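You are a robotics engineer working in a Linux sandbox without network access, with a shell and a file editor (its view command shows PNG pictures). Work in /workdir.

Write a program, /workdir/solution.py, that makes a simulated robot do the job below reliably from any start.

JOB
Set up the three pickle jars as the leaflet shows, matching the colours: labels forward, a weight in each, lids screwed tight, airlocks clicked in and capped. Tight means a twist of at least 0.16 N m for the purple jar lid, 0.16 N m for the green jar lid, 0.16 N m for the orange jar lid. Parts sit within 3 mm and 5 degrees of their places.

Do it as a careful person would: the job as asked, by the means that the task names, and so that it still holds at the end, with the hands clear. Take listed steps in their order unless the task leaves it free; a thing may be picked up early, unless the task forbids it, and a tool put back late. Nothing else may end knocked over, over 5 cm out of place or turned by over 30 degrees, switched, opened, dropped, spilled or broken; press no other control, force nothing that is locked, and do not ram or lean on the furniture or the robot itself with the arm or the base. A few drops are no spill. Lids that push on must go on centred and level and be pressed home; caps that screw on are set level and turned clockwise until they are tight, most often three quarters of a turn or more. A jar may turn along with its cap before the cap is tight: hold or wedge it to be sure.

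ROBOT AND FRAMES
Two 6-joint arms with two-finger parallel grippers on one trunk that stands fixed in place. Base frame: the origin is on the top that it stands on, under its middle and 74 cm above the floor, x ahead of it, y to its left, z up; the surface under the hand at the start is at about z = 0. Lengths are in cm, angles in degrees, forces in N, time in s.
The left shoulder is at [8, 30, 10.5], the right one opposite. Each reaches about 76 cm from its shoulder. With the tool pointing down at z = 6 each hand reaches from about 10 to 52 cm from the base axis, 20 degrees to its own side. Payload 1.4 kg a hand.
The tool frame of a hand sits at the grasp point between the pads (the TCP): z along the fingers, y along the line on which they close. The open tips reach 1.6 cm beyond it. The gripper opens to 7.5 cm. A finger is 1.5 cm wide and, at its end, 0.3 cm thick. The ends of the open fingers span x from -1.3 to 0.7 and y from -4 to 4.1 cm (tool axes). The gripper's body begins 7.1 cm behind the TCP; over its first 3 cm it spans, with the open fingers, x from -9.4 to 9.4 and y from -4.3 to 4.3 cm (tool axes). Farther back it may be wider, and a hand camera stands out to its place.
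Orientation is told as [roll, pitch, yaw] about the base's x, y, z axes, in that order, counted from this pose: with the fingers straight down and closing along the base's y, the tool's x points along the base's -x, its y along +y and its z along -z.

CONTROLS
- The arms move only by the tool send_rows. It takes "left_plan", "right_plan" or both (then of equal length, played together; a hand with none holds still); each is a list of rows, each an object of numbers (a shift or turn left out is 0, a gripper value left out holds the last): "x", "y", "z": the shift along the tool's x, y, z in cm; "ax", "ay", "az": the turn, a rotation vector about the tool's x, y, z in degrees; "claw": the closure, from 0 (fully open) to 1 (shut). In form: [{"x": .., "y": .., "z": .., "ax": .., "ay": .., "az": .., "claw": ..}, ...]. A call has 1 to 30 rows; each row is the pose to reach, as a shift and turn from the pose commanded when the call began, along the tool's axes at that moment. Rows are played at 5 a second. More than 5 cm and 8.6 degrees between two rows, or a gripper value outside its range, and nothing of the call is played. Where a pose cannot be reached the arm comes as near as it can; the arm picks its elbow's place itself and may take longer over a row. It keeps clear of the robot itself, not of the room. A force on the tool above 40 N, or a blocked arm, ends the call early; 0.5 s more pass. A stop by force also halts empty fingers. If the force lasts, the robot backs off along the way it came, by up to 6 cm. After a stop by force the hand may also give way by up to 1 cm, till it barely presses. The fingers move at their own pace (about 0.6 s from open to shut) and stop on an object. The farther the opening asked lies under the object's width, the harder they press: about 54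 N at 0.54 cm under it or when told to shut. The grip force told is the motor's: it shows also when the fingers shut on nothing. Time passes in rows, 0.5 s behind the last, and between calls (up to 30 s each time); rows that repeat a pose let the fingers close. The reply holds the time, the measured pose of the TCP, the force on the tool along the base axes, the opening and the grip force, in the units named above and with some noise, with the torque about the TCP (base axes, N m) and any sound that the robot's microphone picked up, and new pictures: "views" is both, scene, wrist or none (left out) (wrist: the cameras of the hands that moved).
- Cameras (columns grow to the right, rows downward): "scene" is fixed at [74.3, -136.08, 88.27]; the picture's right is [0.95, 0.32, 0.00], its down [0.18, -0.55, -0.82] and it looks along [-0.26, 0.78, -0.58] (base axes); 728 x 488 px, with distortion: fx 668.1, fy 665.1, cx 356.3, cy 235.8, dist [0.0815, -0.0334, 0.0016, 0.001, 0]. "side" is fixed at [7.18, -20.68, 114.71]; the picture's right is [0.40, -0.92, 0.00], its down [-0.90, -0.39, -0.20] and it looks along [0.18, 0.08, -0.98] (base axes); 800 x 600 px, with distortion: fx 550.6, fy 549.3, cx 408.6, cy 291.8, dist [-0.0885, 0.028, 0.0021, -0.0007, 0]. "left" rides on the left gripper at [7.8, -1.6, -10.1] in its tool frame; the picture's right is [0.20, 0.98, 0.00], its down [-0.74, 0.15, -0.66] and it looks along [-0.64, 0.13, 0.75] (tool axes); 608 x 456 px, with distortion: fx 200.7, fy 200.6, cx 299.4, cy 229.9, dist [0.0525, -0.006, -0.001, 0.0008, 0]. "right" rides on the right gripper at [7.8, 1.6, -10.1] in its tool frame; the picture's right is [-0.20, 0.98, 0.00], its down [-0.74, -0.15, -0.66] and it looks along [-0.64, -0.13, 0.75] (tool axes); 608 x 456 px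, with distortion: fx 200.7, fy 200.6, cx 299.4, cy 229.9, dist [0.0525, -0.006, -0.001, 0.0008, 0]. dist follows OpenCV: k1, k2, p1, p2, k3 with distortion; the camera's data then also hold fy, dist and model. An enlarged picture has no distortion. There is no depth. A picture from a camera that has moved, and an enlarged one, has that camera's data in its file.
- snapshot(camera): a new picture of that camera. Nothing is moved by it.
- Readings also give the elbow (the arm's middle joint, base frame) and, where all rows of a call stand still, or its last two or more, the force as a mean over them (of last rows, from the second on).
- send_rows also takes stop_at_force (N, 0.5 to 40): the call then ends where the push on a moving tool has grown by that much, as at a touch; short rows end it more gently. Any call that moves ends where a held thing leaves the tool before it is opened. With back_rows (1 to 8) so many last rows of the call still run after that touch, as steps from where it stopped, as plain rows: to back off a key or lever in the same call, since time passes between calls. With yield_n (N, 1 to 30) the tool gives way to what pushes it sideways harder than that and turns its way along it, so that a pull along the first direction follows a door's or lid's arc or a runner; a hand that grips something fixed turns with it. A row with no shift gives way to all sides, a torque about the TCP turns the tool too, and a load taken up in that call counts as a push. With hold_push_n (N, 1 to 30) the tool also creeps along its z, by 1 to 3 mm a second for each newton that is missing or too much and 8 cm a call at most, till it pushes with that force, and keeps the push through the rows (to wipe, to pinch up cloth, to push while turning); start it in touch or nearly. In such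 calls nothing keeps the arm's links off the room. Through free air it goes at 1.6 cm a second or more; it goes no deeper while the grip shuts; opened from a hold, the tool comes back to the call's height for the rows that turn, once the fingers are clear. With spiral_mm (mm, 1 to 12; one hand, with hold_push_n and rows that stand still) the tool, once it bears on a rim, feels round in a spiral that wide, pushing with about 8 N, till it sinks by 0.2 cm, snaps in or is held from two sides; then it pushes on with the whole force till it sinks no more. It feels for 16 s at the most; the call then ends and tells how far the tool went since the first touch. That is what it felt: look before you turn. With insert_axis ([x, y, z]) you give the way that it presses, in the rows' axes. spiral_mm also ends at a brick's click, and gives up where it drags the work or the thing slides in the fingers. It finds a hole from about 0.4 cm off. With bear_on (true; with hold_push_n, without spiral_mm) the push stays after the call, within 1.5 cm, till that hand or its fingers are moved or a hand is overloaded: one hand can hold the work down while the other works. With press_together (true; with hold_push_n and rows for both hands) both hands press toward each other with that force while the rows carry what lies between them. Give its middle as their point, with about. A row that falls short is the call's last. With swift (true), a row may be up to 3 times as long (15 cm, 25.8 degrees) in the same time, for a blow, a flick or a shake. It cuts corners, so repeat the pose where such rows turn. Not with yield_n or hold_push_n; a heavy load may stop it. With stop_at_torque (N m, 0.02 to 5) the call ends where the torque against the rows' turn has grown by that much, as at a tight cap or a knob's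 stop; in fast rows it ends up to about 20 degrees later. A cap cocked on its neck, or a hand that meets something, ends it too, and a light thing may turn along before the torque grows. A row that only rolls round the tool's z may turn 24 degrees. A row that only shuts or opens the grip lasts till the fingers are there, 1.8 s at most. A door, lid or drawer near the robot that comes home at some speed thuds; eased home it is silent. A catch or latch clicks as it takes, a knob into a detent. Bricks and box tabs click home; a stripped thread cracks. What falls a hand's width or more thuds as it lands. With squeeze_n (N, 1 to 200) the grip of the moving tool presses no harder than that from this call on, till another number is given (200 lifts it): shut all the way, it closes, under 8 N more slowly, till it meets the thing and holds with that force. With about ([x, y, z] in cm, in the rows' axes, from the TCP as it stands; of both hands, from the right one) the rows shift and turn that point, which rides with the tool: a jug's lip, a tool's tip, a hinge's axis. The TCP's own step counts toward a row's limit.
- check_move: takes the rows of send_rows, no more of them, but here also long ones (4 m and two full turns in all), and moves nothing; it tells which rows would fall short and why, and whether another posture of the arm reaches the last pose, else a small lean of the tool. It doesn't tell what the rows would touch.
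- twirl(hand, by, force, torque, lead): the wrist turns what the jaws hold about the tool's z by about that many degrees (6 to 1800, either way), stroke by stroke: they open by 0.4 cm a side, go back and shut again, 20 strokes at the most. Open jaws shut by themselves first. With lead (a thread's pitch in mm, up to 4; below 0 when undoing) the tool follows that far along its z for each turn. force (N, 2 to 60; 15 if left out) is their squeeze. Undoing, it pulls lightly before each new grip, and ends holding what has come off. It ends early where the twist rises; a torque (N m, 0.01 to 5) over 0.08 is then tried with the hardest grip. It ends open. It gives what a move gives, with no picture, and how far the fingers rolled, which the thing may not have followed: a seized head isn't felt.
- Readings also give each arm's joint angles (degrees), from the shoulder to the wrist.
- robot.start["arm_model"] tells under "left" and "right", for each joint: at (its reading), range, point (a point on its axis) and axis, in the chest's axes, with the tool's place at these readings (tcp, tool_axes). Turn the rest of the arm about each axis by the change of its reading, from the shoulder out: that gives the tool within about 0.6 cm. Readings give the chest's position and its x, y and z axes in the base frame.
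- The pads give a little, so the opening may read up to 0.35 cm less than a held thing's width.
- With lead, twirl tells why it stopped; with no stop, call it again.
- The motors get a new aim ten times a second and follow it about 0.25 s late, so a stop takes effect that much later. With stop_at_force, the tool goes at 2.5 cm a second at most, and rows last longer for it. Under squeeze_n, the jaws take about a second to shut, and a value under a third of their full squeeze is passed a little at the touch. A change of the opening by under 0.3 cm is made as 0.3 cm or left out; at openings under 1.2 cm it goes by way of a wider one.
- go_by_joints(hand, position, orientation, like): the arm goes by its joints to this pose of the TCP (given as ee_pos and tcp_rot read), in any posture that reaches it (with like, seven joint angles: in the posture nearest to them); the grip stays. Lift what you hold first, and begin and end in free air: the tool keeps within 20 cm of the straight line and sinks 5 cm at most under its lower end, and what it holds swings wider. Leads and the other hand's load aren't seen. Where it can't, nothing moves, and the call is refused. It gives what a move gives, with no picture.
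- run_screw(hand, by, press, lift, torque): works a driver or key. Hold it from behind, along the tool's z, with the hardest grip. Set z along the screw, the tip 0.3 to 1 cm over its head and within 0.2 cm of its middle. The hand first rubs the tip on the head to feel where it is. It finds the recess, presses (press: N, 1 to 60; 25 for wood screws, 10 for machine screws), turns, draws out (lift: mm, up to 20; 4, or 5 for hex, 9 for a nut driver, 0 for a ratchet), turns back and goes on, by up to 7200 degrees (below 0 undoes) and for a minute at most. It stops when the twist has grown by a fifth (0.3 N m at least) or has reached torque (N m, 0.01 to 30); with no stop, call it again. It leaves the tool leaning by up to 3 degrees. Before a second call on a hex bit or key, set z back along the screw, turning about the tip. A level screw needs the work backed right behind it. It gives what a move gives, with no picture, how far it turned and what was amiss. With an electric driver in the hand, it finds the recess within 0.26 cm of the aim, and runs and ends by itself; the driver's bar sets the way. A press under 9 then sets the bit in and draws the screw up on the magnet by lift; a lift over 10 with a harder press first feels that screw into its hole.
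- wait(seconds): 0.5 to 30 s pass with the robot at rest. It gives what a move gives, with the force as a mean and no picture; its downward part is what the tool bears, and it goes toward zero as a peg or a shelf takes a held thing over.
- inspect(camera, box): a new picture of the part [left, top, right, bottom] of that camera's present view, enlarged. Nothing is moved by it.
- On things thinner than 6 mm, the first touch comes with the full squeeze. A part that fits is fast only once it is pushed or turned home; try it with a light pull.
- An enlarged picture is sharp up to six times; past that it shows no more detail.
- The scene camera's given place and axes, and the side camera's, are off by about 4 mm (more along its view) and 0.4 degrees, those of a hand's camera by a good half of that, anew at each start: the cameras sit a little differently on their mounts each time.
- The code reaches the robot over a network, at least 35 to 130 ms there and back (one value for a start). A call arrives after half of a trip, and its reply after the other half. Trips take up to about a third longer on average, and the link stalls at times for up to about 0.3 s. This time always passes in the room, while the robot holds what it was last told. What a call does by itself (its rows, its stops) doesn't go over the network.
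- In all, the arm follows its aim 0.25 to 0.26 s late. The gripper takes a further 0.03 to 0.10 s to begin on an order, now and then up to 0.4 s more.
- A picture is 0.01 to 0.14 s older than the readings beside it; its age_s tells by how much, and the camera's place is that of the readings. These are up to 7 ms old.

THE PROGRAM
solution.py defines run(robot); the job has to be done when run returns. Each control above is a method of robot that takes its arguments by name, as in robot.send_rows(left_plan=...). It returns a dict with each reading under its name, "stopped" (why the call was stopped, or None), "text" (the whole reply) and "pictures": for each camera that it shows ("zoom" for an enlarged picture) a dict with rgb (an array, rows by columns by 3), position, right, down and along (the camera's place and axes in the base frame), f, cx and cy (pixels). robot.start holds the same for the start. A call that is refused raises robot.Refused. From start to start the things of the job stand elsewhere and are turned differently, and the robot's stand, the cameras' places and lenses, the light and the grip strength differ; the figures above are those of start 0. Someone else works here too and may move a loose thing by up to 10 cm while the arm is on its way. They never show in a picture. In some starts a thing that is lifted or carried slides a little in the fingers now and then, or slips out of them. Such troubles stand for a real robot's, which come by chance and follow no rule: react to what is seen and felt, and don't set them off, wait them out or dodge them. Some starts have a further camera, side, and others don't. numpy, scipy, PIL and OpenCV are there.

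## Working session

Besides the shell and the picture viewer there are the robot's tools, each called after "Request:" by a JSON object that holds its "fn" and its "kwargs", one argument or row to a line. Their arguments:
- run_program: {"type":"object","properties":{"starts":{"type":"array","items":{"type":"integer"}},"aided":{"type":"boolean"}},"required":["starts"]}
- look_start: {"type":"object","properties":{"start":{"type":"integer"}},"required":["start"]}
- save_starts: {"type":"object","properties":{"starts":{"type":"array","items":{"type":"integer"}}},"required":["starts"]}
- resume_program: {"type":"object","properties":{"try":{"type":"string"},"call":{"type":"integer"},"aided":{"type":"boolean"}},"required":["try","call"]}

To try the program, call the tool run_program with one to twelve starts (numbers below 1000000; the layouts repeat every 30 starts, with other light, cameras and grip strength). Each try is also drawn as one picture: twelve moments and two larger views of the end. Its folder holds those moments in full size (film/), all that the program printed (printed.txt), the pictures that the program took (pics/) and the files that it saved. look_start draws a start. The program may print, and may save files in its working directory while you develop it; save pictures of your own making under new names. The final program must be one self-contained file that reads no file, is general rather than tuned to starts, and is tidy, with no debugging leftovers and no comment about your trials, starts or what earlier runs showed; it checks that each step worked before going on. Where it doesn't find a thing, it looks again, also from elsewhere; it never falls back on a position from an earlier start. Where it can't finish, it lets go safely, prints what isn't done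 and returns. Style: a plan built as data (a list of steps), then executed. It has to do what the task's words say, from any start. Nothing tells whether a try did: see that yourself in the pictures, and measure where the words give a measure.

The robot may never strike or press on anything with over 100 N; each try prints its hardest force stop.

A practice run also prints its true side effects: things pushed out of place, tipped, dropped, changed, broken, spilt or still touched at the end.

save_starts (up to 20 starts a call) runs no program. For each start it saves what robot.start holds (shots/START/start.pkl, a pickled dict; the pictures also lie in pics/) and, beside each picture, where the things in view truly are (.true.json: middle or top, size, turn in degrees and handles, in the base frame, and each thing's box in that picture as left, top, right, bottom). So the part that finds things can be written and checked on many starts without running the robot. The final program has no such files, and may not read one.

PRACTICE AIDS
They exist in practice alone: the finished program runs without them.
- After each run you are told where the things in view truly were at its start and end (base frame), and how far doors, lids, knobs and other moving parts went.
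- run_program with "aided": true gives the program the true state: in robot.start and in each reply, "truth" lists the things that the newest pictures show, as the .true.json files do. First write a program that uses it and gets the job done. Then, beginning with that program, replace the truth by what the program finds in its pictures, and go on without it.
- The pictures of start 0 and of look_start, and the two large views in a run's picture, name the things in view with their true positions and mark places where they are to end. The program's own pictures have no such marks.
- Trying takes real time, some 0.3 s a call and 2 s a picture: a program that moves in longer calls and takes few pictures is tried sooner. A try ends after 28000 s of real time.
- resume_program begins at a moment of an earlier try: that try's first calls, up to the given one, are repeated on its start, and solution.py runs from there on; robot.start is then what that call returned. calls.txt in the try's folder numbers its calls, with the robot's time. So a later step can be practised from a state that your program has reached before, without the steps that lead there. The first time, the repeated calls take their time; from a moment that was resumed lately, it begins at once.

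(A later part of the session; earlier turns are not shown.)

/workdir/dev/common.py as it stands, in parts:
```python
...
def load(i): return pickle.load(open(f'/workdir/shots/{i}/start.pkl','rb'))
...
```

View /tmp/a.png

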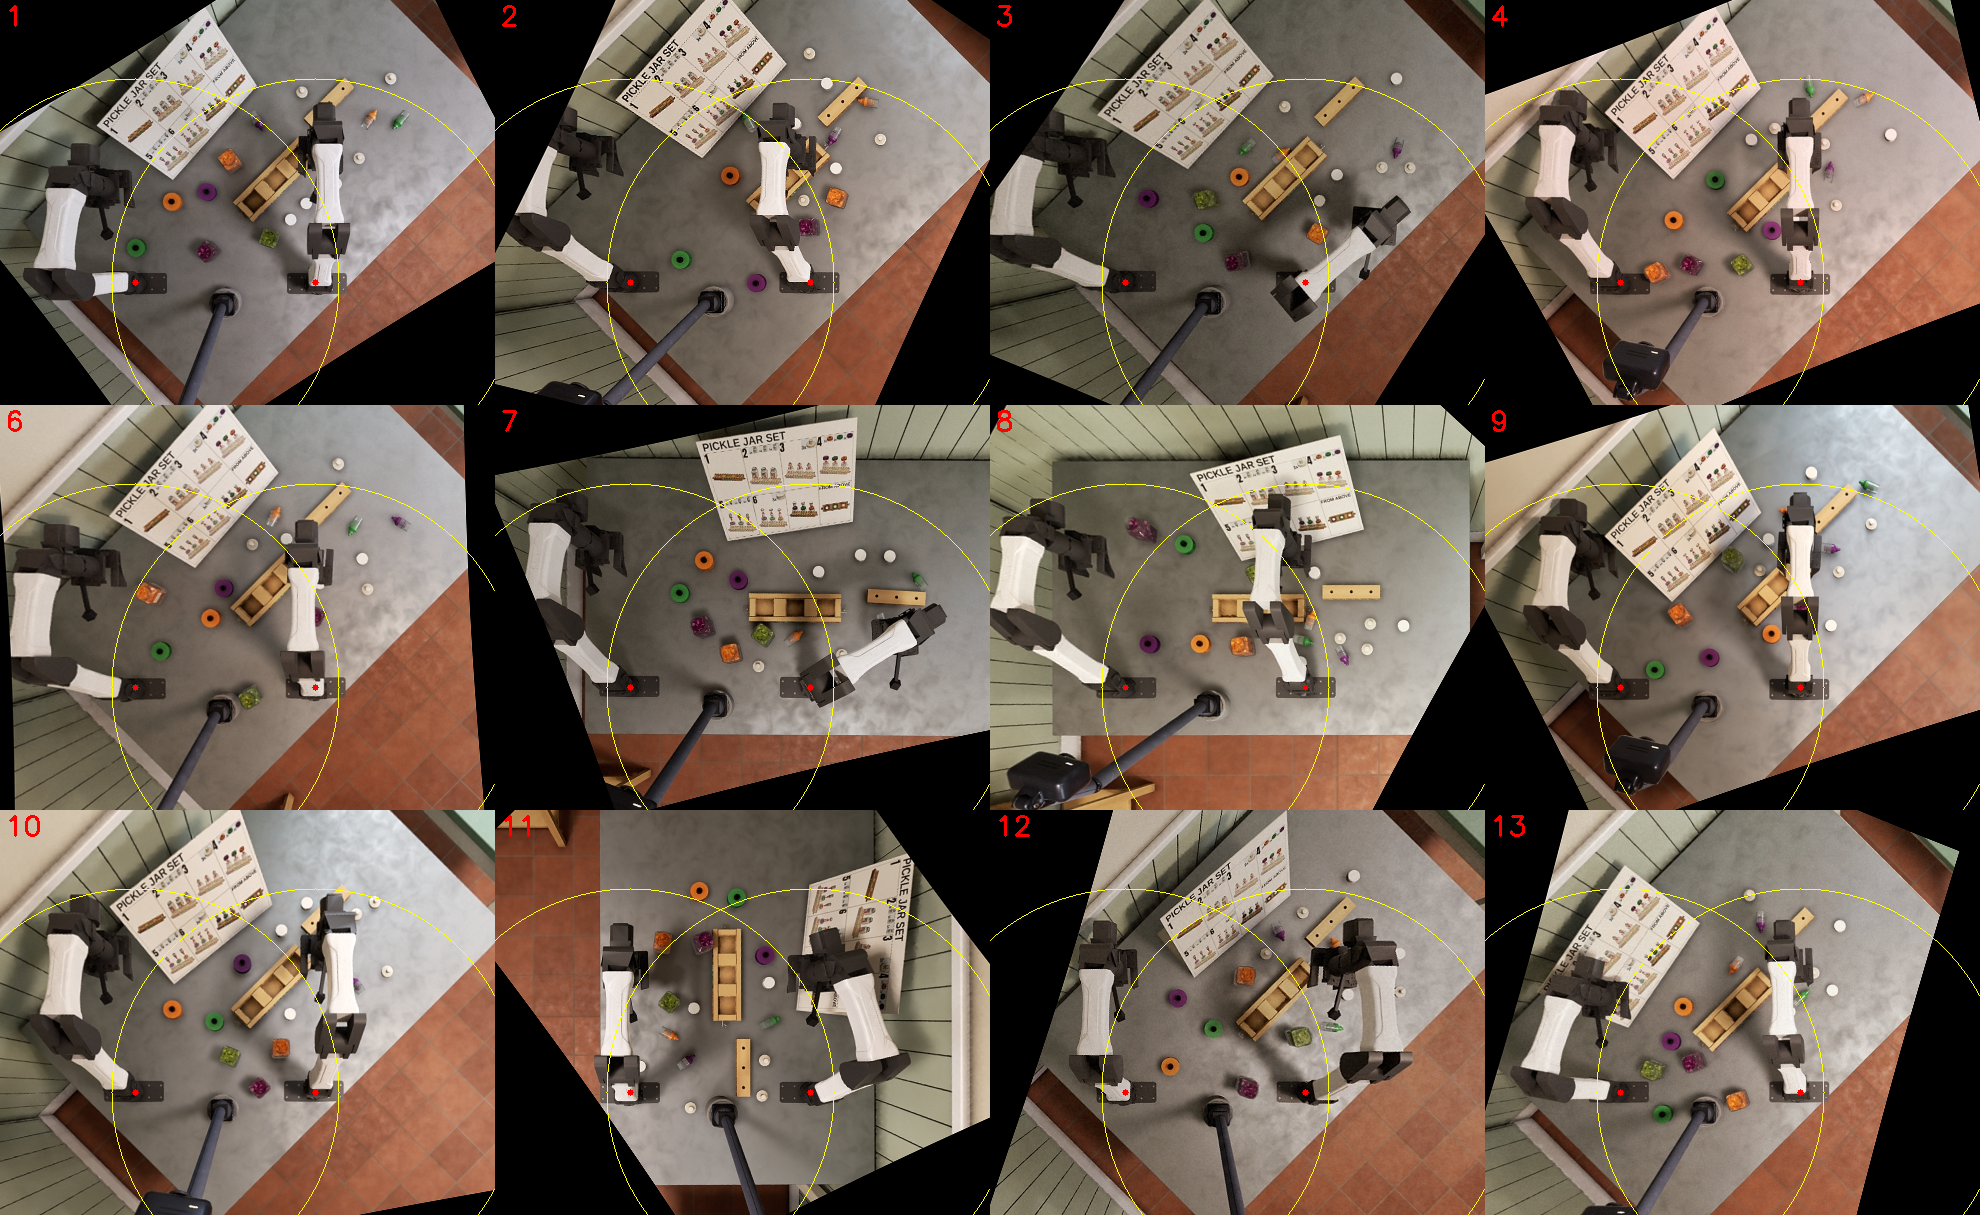

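```bash
cd /workdir; cat > /tmp/t.py <<'EOF'
import sys; sys.path.insert(0,'/workdir/dev')
from common import *; from kin import *
np.set_printoptions(precision=2,suppress=True,linewidth=200)
log=pickle.load(open('runs/005_start0/log.pkl','rb'))
pq=None
for l in log[:45]:
    qc=ik('right',l['cmd'],-5); qr=ik('right',l['T'],-5)
    if pq is not None and qc is not None: print((qc-pq).round(0),'err',qr-qc,'pos',l['T'][:3,3]-l['cmd'][:3,3],'jr',np.abs(qr-l['q']).max().round(2),l['r']['right_contact_force'])
    pq=qc
s=[load(i)['arm_model'] for i in (0,1,11)]
for a in s: print([ (j['at'],j['point']) for j in a['right']['joints']][:3] if 'joints' in a['right'] else a['right'])
EOF
python /tmp/t.py
```

```text
[ 22.  11.  24. -75.   2.   1.] err [ 0.13 -0.2   0.15  0.35  0.13 -0.26] pos [-0.08  0.09 -0.11] jr 0.08 [-0.3, 0.6, 1.4]
[ -8.   5.   6. -11.  -8.  90.] err [ 0.06 -0.19 -0.34  0.73  0.36 -0.42] pos [ 0.02 -0.07  0.09] jr 0.02 [0.1, 1.1, 1.2]
[  8.  -5.  -6.  11.   8. -90.] err [-0.21  0.09  0.09 -0.28 -0.61  0.17] pos [ 0.03  0.   -0.03] jr 0.06 [0.1, -0.4, -0.6]
[ 24.   4. -40.  96.  -1.  -0.] err [-0.17  0.45 -1.39  0.54 -0.19 -0.15] pos [ 0.23 -0.06  0.45] jr 0.1 [-2.9, 0.2, -2.7]
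[27. 17. -4. 16.  0. -0.] err [ 0.06  0.68 -1.36  0.58 -0.2   0.07] pos [0.23 0.23 0.2 ] jr 0.04 [-2.1, -1.2, -1.5]
[  7.  -5.   6.  -1.  -0. -53.] err [-0.02  0.16 -0.15  0.23 -0.18  0.29] pos [-0.07  0.02 -0.02] jr 0.05 [2.7, 2.1, 0.6]
[-13.  -0.   0.   0.  -0. 107.] err [-0.29  0.16 -0.05  0.09 -0.1  -0.58] pos [ 0.03 -0.15 -0.05] jr 0.08 [-1.6, -0.2, -1.1]
[-2. -7.  8. -1. -0. 43.] err [-0.03  0.4  -0.47  0.25 -0.12 -0.32] pos [0.07 0.05 0.02] jr 0.03 [2.0, 0.6, 0.2]
[  8. -12.  12. -26.  -0. -97.] err [-0.   -0.08  0.23  0.05  0.04  0.09] pos [-0.1  -0.06 -0.09] jr 0.1 [-1.3, -0.5, 0.5]
[ -4.   3.  -3.   5. -15. -36.] err [ 0.08 -0.08  0.22 -0.46  0.43  0.35] pos [ 0.1  -0.02 -0.05] jr 0.12 [-1.6, 0.6, -1.4]
[ 7. -0.  0.  0. 31. 72.] err [-0.34  0.15 -0.14 -0.09 -0.64 -0.6 ] pos [ 0.08  0.01 -0.01] jr 0.14 [-2.0, -1.1, -1.9]
[ -4.  21. -24.  23. -15. -36.] err [-0.19 -0.15 -0.05 -0.2   0.2   0.12] pos [ 0.15 -0.09  0.08] jr 0.08 [-3.6, -1.4, -1.9]
[ 0. -4. -5.  3. -0.  0.] err [-0.19  0.22  0.18 -0.3   0.08 -0.18] pos [ 0.15 -0.08 -0.19] jr 0.08 [-1.4, -1.1, -1.9]
[-16.  14.  -9.   0.   0.   0.] err [-0.01 -0.25  0.19  0.15  0.1   0.22] pos [-0.14 -0.05  0.08] jr 0.07 [-3.6, -0.6, -2.4]
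[  6.  -4.   6.  -1.  -0. -54.] err [-0.02  0.55 -0.61  0.54  0.15  0.21] pos [ 0.03 -0.04 -0.04] jr 0.1 [3.5, 1.5, 0.8]
[-12.   0.   0.   0.   0. 108.] err [-0.04  0.25 -0.47  0.15  0.08 -0.31] pos [ 0.11 -0.05  0.04] jr 0.05 [-1.9, -0.3, -0.7]
[-1. -8. 10. -3. -0. 44.] err [-0.05  0.16 -0.34  0.29  0.09 -0.21] pos [ 0.01 -0.05  0.05] jr 0.08 [2.3, 0.0, 2.0]
[  7. -12.  15. -28.   0. -98.] err [-0.18  0.18 -0.38  0.8  -0.05  0.32] pos [-0.15 -0.1   0.02] jr 0.05 [1.0, 0.0, 0.5]
[ -3.   3.  -3.   6. -15. -35.] err [ 0.06  0.31 -0.31 -0.26  0.36  0.16] pos [ 0.25 -0.02 -0.  ] jr 0.1 [1.4, 0.1, 1.8]
[ 6. -0.  0. -0. 30. 71.] err [-0.15 -0.1   0.1  -0.09 -0.47 -0.31] pos [-0.03  0.02  0.  ] jr 0.09 [1.6, 0.2, -0.3]
[ -3.  21. -28.  26. -15. -35.] err [-0.02  0.09 -0.48  0.2   0.21  0.31] pos [ 0.1  -0.03  0.14] jr 0.11 [-1.5, 0.0, -1.6]
[-0. -6. -1. -1. -0. -0.] err [-0.04  0.18  0.38 -0.16  0.23  0.19] pos [-0.01 -0.08 -0.26] jr 0.04 [-1.9, -0.4, -1.4]
[-12.  16. -15.  -0.  -0.  -0.] err [-0.22 -0.82  1.7  -0.68  0.11  0.08] pos [-0.29 -0.18 -0.15] jr 0.08 [-5.8, -0.6, -2.5]
[  5.  -3.   5.   1.   0. -55.] err [-0.21  0.38 -0.42  0.11 -0.28  0.2 ] pos [ 0.09 -0.05 -0.1 ] jr 0.14 [-3.1, 0.5, -1.3]
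[-10.   0.   0.   0.  -1. 110.] err [-0.02  0.17 -0.15 -0.05  0.07 -0.42] pos [ 0.05 -0.06 -0.06] jr 0.12 [1.3, 0.5, 1.6]
[-1. -6.  9. -1.  0. 44.] err [-0.15  0.32 -0.04  0.15 -0.06 -0.45] pos [-0.06 -0.08 -0.2 ] jr 0.08 [3.6, 0.7, 0.9]
[  6. -11.  16. -28.   0. -99.] err [ 0.02  0.49 -0.53  0.34  0.04  0.29] pos [ 0.09  0.03 -0.08] jr 0.09 [3.2, -0.5, 0.6]
[ -3.   3.  -4.   6. -15. -35.] err [-0.05 -0.18  0.   -0.26  0.43  0.52] pos [ 0.07 -0.13  0.13] jr 0.11 [-2.4, 0.7, -1.3]
[ 5.  0.  0.  0. 30. 70.] err [ 0.01  0.06 -0.   -0.15 -0.12 -0.56] pos [ 0.04  0.01 -0.03] jr 0.1 [-2.2, 0.6, -1.1]
[ -3.  17. -26.  22. -15. -35.] err [ 0.05 -0.46  0.71 -0.44  0.26  0.44] pos [-0.06 -0.01  0.02] jr 0.11 [3.8, -0.6, 1.5]
[ 0. -4. -3.  1.  0.  0.] err [ 0.11 -0.1   0.04  0.06  0.17  0.3 ] pos [-0.05  0.05  0.05] jr 0.09 [2.7, -0.3, 1.8]
[ 12.  -5.  34. -15.   0.   0.] err [-0.36 -0.1   0.59 -0.29  0.   -0.23] pos [-0.1  -0.26 -0.18] jr 0.03 [1.2, 1.3, 0.2]
[  6.  -5.   7.  -2.  -0. -54.] err [-0.04  0.2  -0.24  0.34 -0.1   0.39] pos [-0.07  0.   -0.01] jr 0.09 [1.0, 0.0, -0.1]
[-12.   0.   0.   0.   0. 108.] err [ 0.09  0.21 -0.3   0.38 -0.04 -0.28] pos [-0.05  0.05  0.02] jr 0.1 [-1.2, 0.5, -1.7]
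[-1. -7. 10. -2.  0. 44.] err [-0.2   0.36 -0.62  0.66 -0.05 -0.36] pos [ 0.01 -0.1   0.07] jr 0.08 [2.0, 0.8, 0.0]
[  7.  12. -16.   4.  -0. -98.] err [-0.03 -0.21  0.2  -0.09 -0.1   0.4 ] pos [-0.05  0.03  0.04] jr 0.12 [2.1, 0.9, 0.9]
[ -0.  -7. -16.  14.   0.   0.] err [ 0.21  0.08 -0.09  0.01 -0.06  0.24] pos [ 0.    0.17 -0.01] jr 0.07 [2.7, 1.2, 0.9]
[41. -5.  2.  0. -0.  0.] err [-0.05 -0.32  0.45 -0.14 -0.33 -0.14] pos [-0.12 -0.06 -0.02] jr 0.05 [0.7, 2.0, 1.4]
[ -0.   9.  15. -11.   0.  -0.] err [ 0.1  -0.96  1.37 -0.71 -0.1   0.  ] pos [-0.25 -0.18 -0.03] jr 0.1 [-0.3, 0.0, 0.7]
[  0.  -9. -15.  11.   0.   0.] err [-0.04  0.19 -0.06  0.07 -0.03 -0.13] pos [ 0.03 -0.   -0.08] jr 0.09 [0.5, 1.3, -1.1]
[-45. -25.  26.   1.  -0.  -0.] err [ 0.68 -0.1   0.46 -0.66  0.35  0.82] pos [ 0.1   0.23 -0.16] jr 0.08 [1.0, 1.1, 1.3]
[ 0.  7.  7. -3.  0.  0.] err [-0.4  -0.45  0.33  0.12  0.    0.06] pos [-0.19 -0.17  0.04] jr 0.06 [0.2, 0.9, 1.8]
[-0. -7. -7.  3. -0. -0.] err [ 0.    0.24  0.19 -0.33 -0.07  0.16] pos [ 0.12  0.05 -0.16] jr 0.07 [0.5, 0.3, -1.7]
[-22.  32. -35.  -0.   0.   0.] err [ 0.1  -0.04 -0.22  0.36  0.14  0.15] pos [-0.09  0.06  0.11] jr 0.05 [-3.4, 1.0, -2.9]
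{'at': [-54.5, 2.32, 0.0, 100.95, 76.56, 90.4, -54.17], 'range': [[-148.0, 173.0], [-88.0, 118.0], [0.0, 0.0], [2.0, 175.0], [-88.0, 88.0], [2.0, 178.0], [-118.0, 118.0]], 'point': [[6.0, -30.0, -4.09], [7.16, -31.63, 0.0], [7.16, -31.63, 0.0], [7.78, -32.5, 26.38], [22.43, -53.03, 26.6], [24.74, -56.27, 19.21], [22.43, -53.07, 15.67]], 'axis': [[0.0, 0.0, 1.0], [0.8141, 0.5807, 0.0], [0.0, 0.0, 0.0], [0.8141, 0.5807, 0.0], [0.8141, 0.5807, 0.0], [-0.5807, 0.8141, -0.003], [-0.0039, -0.0065, -1.0]], 'slides': [False, False, False, False, False, False, False], 'tcp': [17.98, -53.13, 2.59], 'tool_axes': [[-1.0, 0.0058, 0.0038], [0.0058, 1.0, -0.0065], [-0.0039, -0.0065, -1.0]]}
{'at': [0.27, 24.84, 0.0, 72.78, 81.93, 89.75, 0.48], 'range': [[-148.0, 173.0], [-88.0, 118.0], [0.0, 0.0], [2.0, 175.0], [-88.0, 88.0], [2.0, 178.0], [-118.0, 118.0]], 'point': [[6.0, -30.0, -4.09], [8.0, -29.99, 0.0], [8.0, -29.99, 0.0], [19.09, -29.94, 23.96], [44.17, -29.82, 26.66], [48.18, -29.8, 19.29], [44.25, -29.81, 15.73]], 'axis': [[0.0, 0.0, 1.0], [-0.0047, 1.0, 0.0], [0.0, 0.0, 0.0], [-0.0047, 1.0, 0.0], [-0.0047, 1.0, 0.0], [-1.0, -0.0047, -0.0077], [0.0077, 0.0044, -1.0]], 'slides': [False, False, False, False, False, False, False], 'tcp': [39.96, -29.73, 2.59], 'tool_axes': [[-1.0, 0.0037, -0.0077], [0.0037, 1.0, 0.0045], [0.0077, 0.0044, -1.0]]}
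{'at': [12.12, 24.52, 0.0, 73.24, 82.01, 89.68, 11.91], 'range': [[-148.0, 173.0], [-88.0, 118.0], [0.0, 0.0], [2.0, 175.0], [-88.0, 88.0], [2.0, 178.0], [-118.0, 118.0]], 'point': [[6.0, -30.0, -4.09], [7.95, -29.58, 0.0], [7.95, -29.58, 0.0], [18.67, -27.28, 24.02], [43.19, -22.01, 26.66], [47.08, -21.18, 19.28], [43.23, -21.98, 15.73]], 'axis': [[0.0, 0.0, 1.0], [-0.21, 0.9777, 0.0], [0.0, 0.0, 0.0], [-0.21, 0.9777, 0.0], [-0.21, 0.9777, 0.0], [-0.9777, -0.21, -0.0041], [0.0028, 0.0064, -1.0]], 'slides': [False, False, False, False, False, False, False], 'tcp': [38.87, -21.92, 2.62], 'tool_axes': [[-1.0, -0.0037, -0.0029], [-0.0037, 1.0, 0.0064], [0.0028, 0.0064, -1.0]]}
```

```bash
mkdir -p /workdir/src && cd /workdir/src && cat > a_geometry.py <<'EOF'
"""Set up three pickle jars in their rack: jars, weights, lids, airlocks, caps.

Lengths are in cm and angles in degrees. A pose is a 4 x 4 matrix in the base
frame; most functions also take stacks of poses.
"""
import itertools
import math
from dataclasses import dataclass, field

import cv2
import numpy as np
from scipy.spatial.transform import Rotation

X, Y, Z = np.eye(3)


class Trouble(Exception):
    """A step did not go as it should; the text says how."""


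# ---------------------------------------------------------------- geometry

def norm(vector):
    return np.linalg.norm(vector, axis=-1)


def unit(vector):
    return vector / np.maximum(norm(vector), 1e-9)[..., None]


def ramp(value, zero, one):
    return np.clip((value - zero) / (one - zero), 0, 1)


def grid(*axes):
    """All combinations of the axes' values, one to a row."""
    return np.stack(np.meshgrid(*axes, indexing='ij'), -1).reshape(-1, len(axes)).astype(float)


def frame(position=(0, 0, 0), turn=(0, 0, 0)):
    """The pose with this position and rotation vector."""
    position, turn = np.broadcast_arrays(np.asarray(position, float), np.asarray(turn, float))
    pose = np.zeros(turn.shape[:-1] + (4, 4))
    matrix = Rotation.from_rotvec(np.radians(turn).reshape(-1, 3)).as_matrix()
    pose[..., :3, :3] = matrix.reshape(turn.shape + (3,))
    pose[..., :3, 3] = position
    pose[..., 3, 3] = 1
    return pose


def spin(axis, angle):
    return frame(turn=np.multiply.outer(angle, axis))


def place(pose):
    return pose[..., :3, 3]


def turn_of(pose):
    turn = Rotation.from_matrix(pose[..., :3, :3].reshape(-1, 3, 3)).as_rotvec(degrees=True)
    return turn.reshape(pose.shape[:-2] + (3,))


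def between(start, end):
    """Shift and turn from one pose to another, in the first one's axes."""
    step = np.linalg.inv(start) @ end
    return np.concatenate([place(step), turn_of(step)], -1)


def apply(pose, points):
    return points @ np.swapaxes(pose[..., :3, :3], -1, -2) + place(pose)[..., None, :]


def to_local(pose, points):
    return (points - place(pose)) @ pose[:3, :3]


def moved(pose, shift):
    return frame(shift) @ pose


def turned(pose, turn, about):
    """The pose turned by a rotation vector of the base frame about a point."""
    return frame(about, turn) @ frame(-np.asarray(about)) @ pose


def swung(pose, angles):
    """The pose turned about the vertical through its origin."""
    return turned(pose, np.multiply.outer(angles, Z), place(pose))


def lean(pose):
    """The angle between the pose's z and the vertical."""
    return np.degrees(np.arccos(np.clip(pose[..., 2, 2], -1, 1)))


def righting(pose):
    """The smallest turn that makes the pose's z vertical."""
    return unit(np.cross(pose[..., :3, 2], Z)) * lean(pose)[..., None]


def bearing(vector):
    return np.degrees(np.arctan2(vector[..., 1], vector[..., 0]))


def wrapped(angle):
    return (angle + 180) % 360 - 180


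def line(start, end, step=1.5, turn_step=5):
    """Poses along the straight way from start (left out) to end."""
    way = between(start, end)
    count = max(1, math.ceil(max(norm(way[:3]) / step, norm(way[3:]) / turn_step)))
    part = np.arange(1, count + 1)[:, None] / count
    return start @ frame(part * way[:3], part * way[3:])


@dataclass
class Solid:
    """An obstacle: a box whose edges along z are rounded, at most to a cylinder."""
    pose: np.ndarray
    half: np.ndarray
    rounding: float = 0.0

    def at(self, pose):
        return Solid(pose @ self.pose, self.half, self.rounding)

    def distance(self, points):
        out = np.abs(to_local(self.pose, points)) - self.half
        side = norm(np.maximum(out[..., :2] + self.rounding, 0)) - self.rounding
        return np.hypot(np.maximum(side, 0), np.maximum(out[..., 2], 0))

    def points(self):
        """Points all over its walls."""
        around = np.linspace(0, 2 * np.pi, 16, endpoint=False) + np.pi / 16
        ways = np.c_[np.cos(around), np.sin(around)]
        rim = np.sign(ways) * (self.half[:2] - self.rounding) + self.rounding * ways
        levels = np.linspace(-self.half[2], self.half[2], 2 + int(self.half[2]))
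        return apply(self.pose, np.vstack([np.c_[rim, np.full(16, z)] for z in levels]))


def block(half_x, half_y, low, high, rounding=0.0):
    return Solid(frame([0, 0, (low + high) / 2]), np.array([half_x, half_y, (high - low) / 2]), rounding)


def drum(radius, low, high):
    return block(radius, radius, low, high, radius)


def clearance(balls, solids, enough=4.0):
    """The least gap between each set of balls (x, y, z, radius) and the solids."""
    flat = balls.reshape(-1, 4)
    gap = np.full(len(flat), float(enough))
    low, high = (flat[:, :3] - flat[:, 3:]).T.copy(), (flat[:, :3] + flat[:, 3:]).T.copy()
    for solid in solids:
        middle, size = place(solid.pose), np.abs(solid.pose[:3, :3]) @ solid.half + enough
        near = np.flatnonzero((low[0] < middle[0] + size[0]) & (high[0] > middle[0] - size[0])
                              & (low[1] < middle[1] + size[1]) & (high[1] > middle[1] - size[1])
                              & (low[2] < middle[2] + size[2]))
        if len(near):
            gap[near] = np.minimum(gap[near], solid.distance(flat[near, :3]) - flat[near, 3])
    return gap.reshape(balls.shape[:-1]).min(-1)


EOF
cat > b_robot.py <<'EOF'
# ---------------------------------------------------------------- the robot's build

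SHOULDER, UPPER_ARM, FOREARM, WRIST, HAND, TCP_OFFSET, ELBOW_BEND = 2.0, 26.4, 25.22, 7.4, 16.62, 4.4, 13.78
BASES = {'left': np.array([6, 30, 10.5]), 'right': np.array([6, -30, 10.5])}
JOINT_LOW = np.array([-148, -50, ELBOW_BEND + 4, -88, -88, -118])
JOINT_HIGH = np.array([148, 118, 175, 88, 88, 118])
FULLY_OPEN = 7.5
FINGERS_DOWN = spin(Y, 180)

# Balls (x, y, z, radius) that cover upper arm, forearm and wrist, each in its link's frame.
LINK_BALLS = [np.array([(0, 0, z, 4.5) for z in (9, 15, 21)] + [(0, 0, UPPER_ARM, 5.5)]),
              np.array([(0, 0, z, 3.8) for z in (6, 11, 16, 21, FOREARM)]),
              np.array([(-4, 0, 3, 3.6), (-6, 0, WRIST, 3.7), (-2, 0, WRIST, 3.6)])]
# The same for the gripper's motor, rails, camera stalk and camera, in the tool frame.
BODY_BALLS = np.array([(-4.4, 0, z, 3.2) for z in (-11, -14, -17)] + [(-8.4, 0, -10.3, 2.0)]
                      + [(x, y, -8.2, 1.1) for x in (-8.9, -6, -3.2, -0.4) for y in (-3.5, -1.2, 1.2, 3.5)]
                      + [(x, 0, -12, 1.0) for x in (0, 2, 4, 6)])
CAMERA_BALLS = {'left': (8.6, -1.7, -11, 1.7), 'right': (8.6, 1.7, -11, 1.7)}
# Cuts through a finger: z, the x of its sloped edge, its thickness. Its straight edge is at x = 0.7.
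FINGER_CUTS = np.array([(1.6, -0.75, 0.3), (0.6, -1.7, 0.4), (-0.4, -2.6, 0.55), (-1.4, -3.5, 0.65),
                        (-2.6, -4.6, 1.1), (-3.8, -5.7, 1.6), (-4.8, -7.8, 2.0), (-5.9, -9.8, 2.4),
                        (-7.2, -9.8, 2.4)])


def facing(azimuth, tilt, roll=0):
    """The tool's orientation with level pads and the fingers tilted from straight down toward an azimuth."""
    return spin(Z, azimuth) @ spin(-Y, tilt) @ FINGERS_DOWN @ spin(Z, roll)


def links(hand, joints):
    """The poses of upper arm, forearm, wrist and tool."""
    q = np.moveaxis(joints, -1, 0)[..., None]
    upper = frame(BASES[hand], q[0] * Z) @ frame(SHOULDER * X, q[1] * Y)
    fore = upper @ frame(UPPER_ARM * Z, (q[2] - ELBOW_BEND) * Y)
    wrist = fore @ frame(FOREARM * Z, (q[3] + ELBOW_BEND) * Y)
    tool = wrist @ frame(WRIST * Z, q[4] * X) @ spin(Z, q[5][..., 0]) @ frame([TCP_OFFSET, 0, HAND])
    return upper, fore, wrist, tool


def forward(hand, joints):
    return links(hand, joints)[-1]


def backward(hand, tool):
    """The joint angles for a tool pose; a pose that is too far gives a straight elbow."""
    centre = place(tool) - tool[..., :3, :3] @ [TCP_OFFSET, 0, HAND] - BASES[hand]
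    heading = bearing(centre)
    axes = spin(-Z, heading) @ tool
    side = np.arcsin(np.clip(-axes[..., 1, 2], -1, 1))
    pitch = np.arctan2(axes[..., 0, 2], axes[..., 2, 2]) % (2 * np.pi)
    roll = np.arctan2(axes[..., 1, 0], axes[..., 1, 1])
    out = norm(centre[..., :2]) - SHOULDER - WRIST * np.sin(pitch)
    up = centre[..., 2] - WRIST * np.cos(pitch)
    bend = np.arccos(np.clip((out ** 2 + up ** 2 - UPPER_ARM ** 2 - FOREARM ** 2) / (2 * UPPER_ARM * FOREARM), -1, 1))
    shoulder = np.arctan2(out, up) - np.arctan2(FOREARM * np.sin(bend), UPPER_ARM + FOREARM * np.cos(bend))
    joints = np.degrees(np.stack([np.radians(heading), shoulder, bend, pitch - shoulder - bend, side, roll], -1))
    return joints + [0, 0, ELBOW_BEND, -ELBOW_BEND, 0, 0]


def finger_points(opening):
    """Points on the two fingers, in the tool frame."""
    one = np.array([(x, opening / 2 + y, z) for z, edge, thick in FINGER_CUTS
                    for x, y in ((0.7, 0), (0.7, thick), (edge, 0), (edge, thick), (edge / 2, thick))])
    return one, one * [1, -1, 1]


def hand_balls(hand, opening):
    fingers = np.vstack(finger_points(opening))
    return np.vstack([np.c_[fingers, np.zeros(len(fingers))], BODY_BALLS, CAMERA_BALLS[hand]])


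def carried(pose, balls):
    points = apply(pose, balls[:, :3])
    return np.concatenate([points, np.broadcast_to(balls[:, 3:], points.shape[:-1] + (1,))], -1)


def arm_balls(hand, joints):
    return np.concatenate([carried(*pair) for pair in zip(links(hand, joints), LINK_BALLS)], -2)


# The camera pole, and the arms' pedestals with their plates.
ROBOT_SOLIDS = [drum(4.8, 0, 6), drum(3.2, 0, 90)] + [
    solid.at(frame(base * [1, 1, 0])) for base in BASES.values() for solid in (drum(5.2, 0, 14), block(3.8, 10.2, 0, 1.2))]


def joint_errors(joints, errors):
    """How far the joints truly stand from their readings: an offset each, and a sag under the arm's weight."""
    q = np.radians(np.moveaxis(joints, -1, 0))
    pitch = q[1] + q[2] + q[3]
    hand = np.sin(pitch) * (0.6 + 0.4 * np.cos(q[4]))
    elbow = np.sin(q[1] + q[2] - math.radians(ELBOW_BEND)) + 0.3 * hand
    none = np.zeros_like(pitch)
    loads = np.stack([none, np.sin(q[1]) + 0.6 * elbow - 1, elbow - 1, hand, np.cos(pitch) * np.sin(q[4]),
                      np.sin(pitch) * np.sin(q[5])], -1)
    return errors[..., :6] + errors[..., 6:12] * loads


# The spread of these errors, and of the shift and turn of the hand's camera on its mount.
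ERROR_SPREAD = [0.8, 0.8, 1.2, 2.5, 2.5, 2.5] + [0.01, 0.6, 1.0, 1.5, 1.0, 0.5] + [0.25] * 3 + [0.25] * 3


EOF
cd /workdir; cat > /tmp/crop.py <<'EOF'
import sys; sys.path.insert(0,'/workdir/dev')
from common import *
import glob
print([f.split('/')[-1][:-4] for f in sorted(glob.glob('/workdir/runs/005_start0/*.pkl')) if '/r' not in f[-8:]])
print([f.split('/')[-1][:-4] for f in sorted(glob.glob('/workdir/runs/006_start18/*.pkl'))])
EOF
python /tmp/crop.py; cd runs/005_start0; python /workdir/dev/mont.py /tmp/a.png 3 608 jar_w.png lid_w.png cap_w.png air_w.png $(ls *weight*_w.png w*_w.png 2>/dev/null | head -1) r12.png; cat /workdir/dev/mont.py
```

```text
['air_scene', 'air_side', 'air_w', 'air_w_full', 'cap_scene', 'cap_side', 'cap_w', 'cap_w_full', 'grip0_scene', 'grip0_side', 'grip1_scene', 'grip1_side', 'grip2_scene', 'grip2_side', 'jar_scene', 'jar_side', 'jar_w', 'jar_w_full', 'jarb_scene', 'jarb_side', 'lid_scene', 'lid_side', 'lid_w', 'lid_w_full', 'log', 'rack_scene', 'rack_side', 'wt_scene', 'wt_side', 'wt_w', 'wt_w_full']
['airlock_cap_2', 'airlock_cap_5', 'airlock_cap_8', 'green_airlock_12', 'green_jar_lid_11', 'jar_of_beans_3', 'jar_of_cabbage_0', 'jar_of_carrots_6', 'orange_airlock_14', 'orange_jar_lid_13', 'pickle_weight_1', 'pickle_weight_4', 'pickle_weight_7', 'purple_airlock_10', 'purple_jar_lid_9', 'rack', 'stand']
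import sys
from PIL import Image, ImageDraw
def mont(files,out,cols=3,w=600):
    ims=[Image.open(f).convert('RGB') for f in files]
    h=max(int(i.height*w/i.width) for i in ims)
    rows=(len(ims)+cols-1)//cols
    W=Image.new('RGB',(cols*w,rows*h))
    for j,(i,f) in enumerate(zip(ims,files)):
        i=i.resize((w,int(i.height*w/i.width)),Image.LANCZOS)
        ImageDraw.Draw(i).text((3,3),f.split('/')[-1],fill=(255,255,0))
        W.paste(i,((j%cols)*w,(j//cols)*h))
    W.save(out)
if __name__=='__main__': mont(sys.argv[4:],sys.argv[1],int(sys.argv[2]),int(sys.argv[3]))
```

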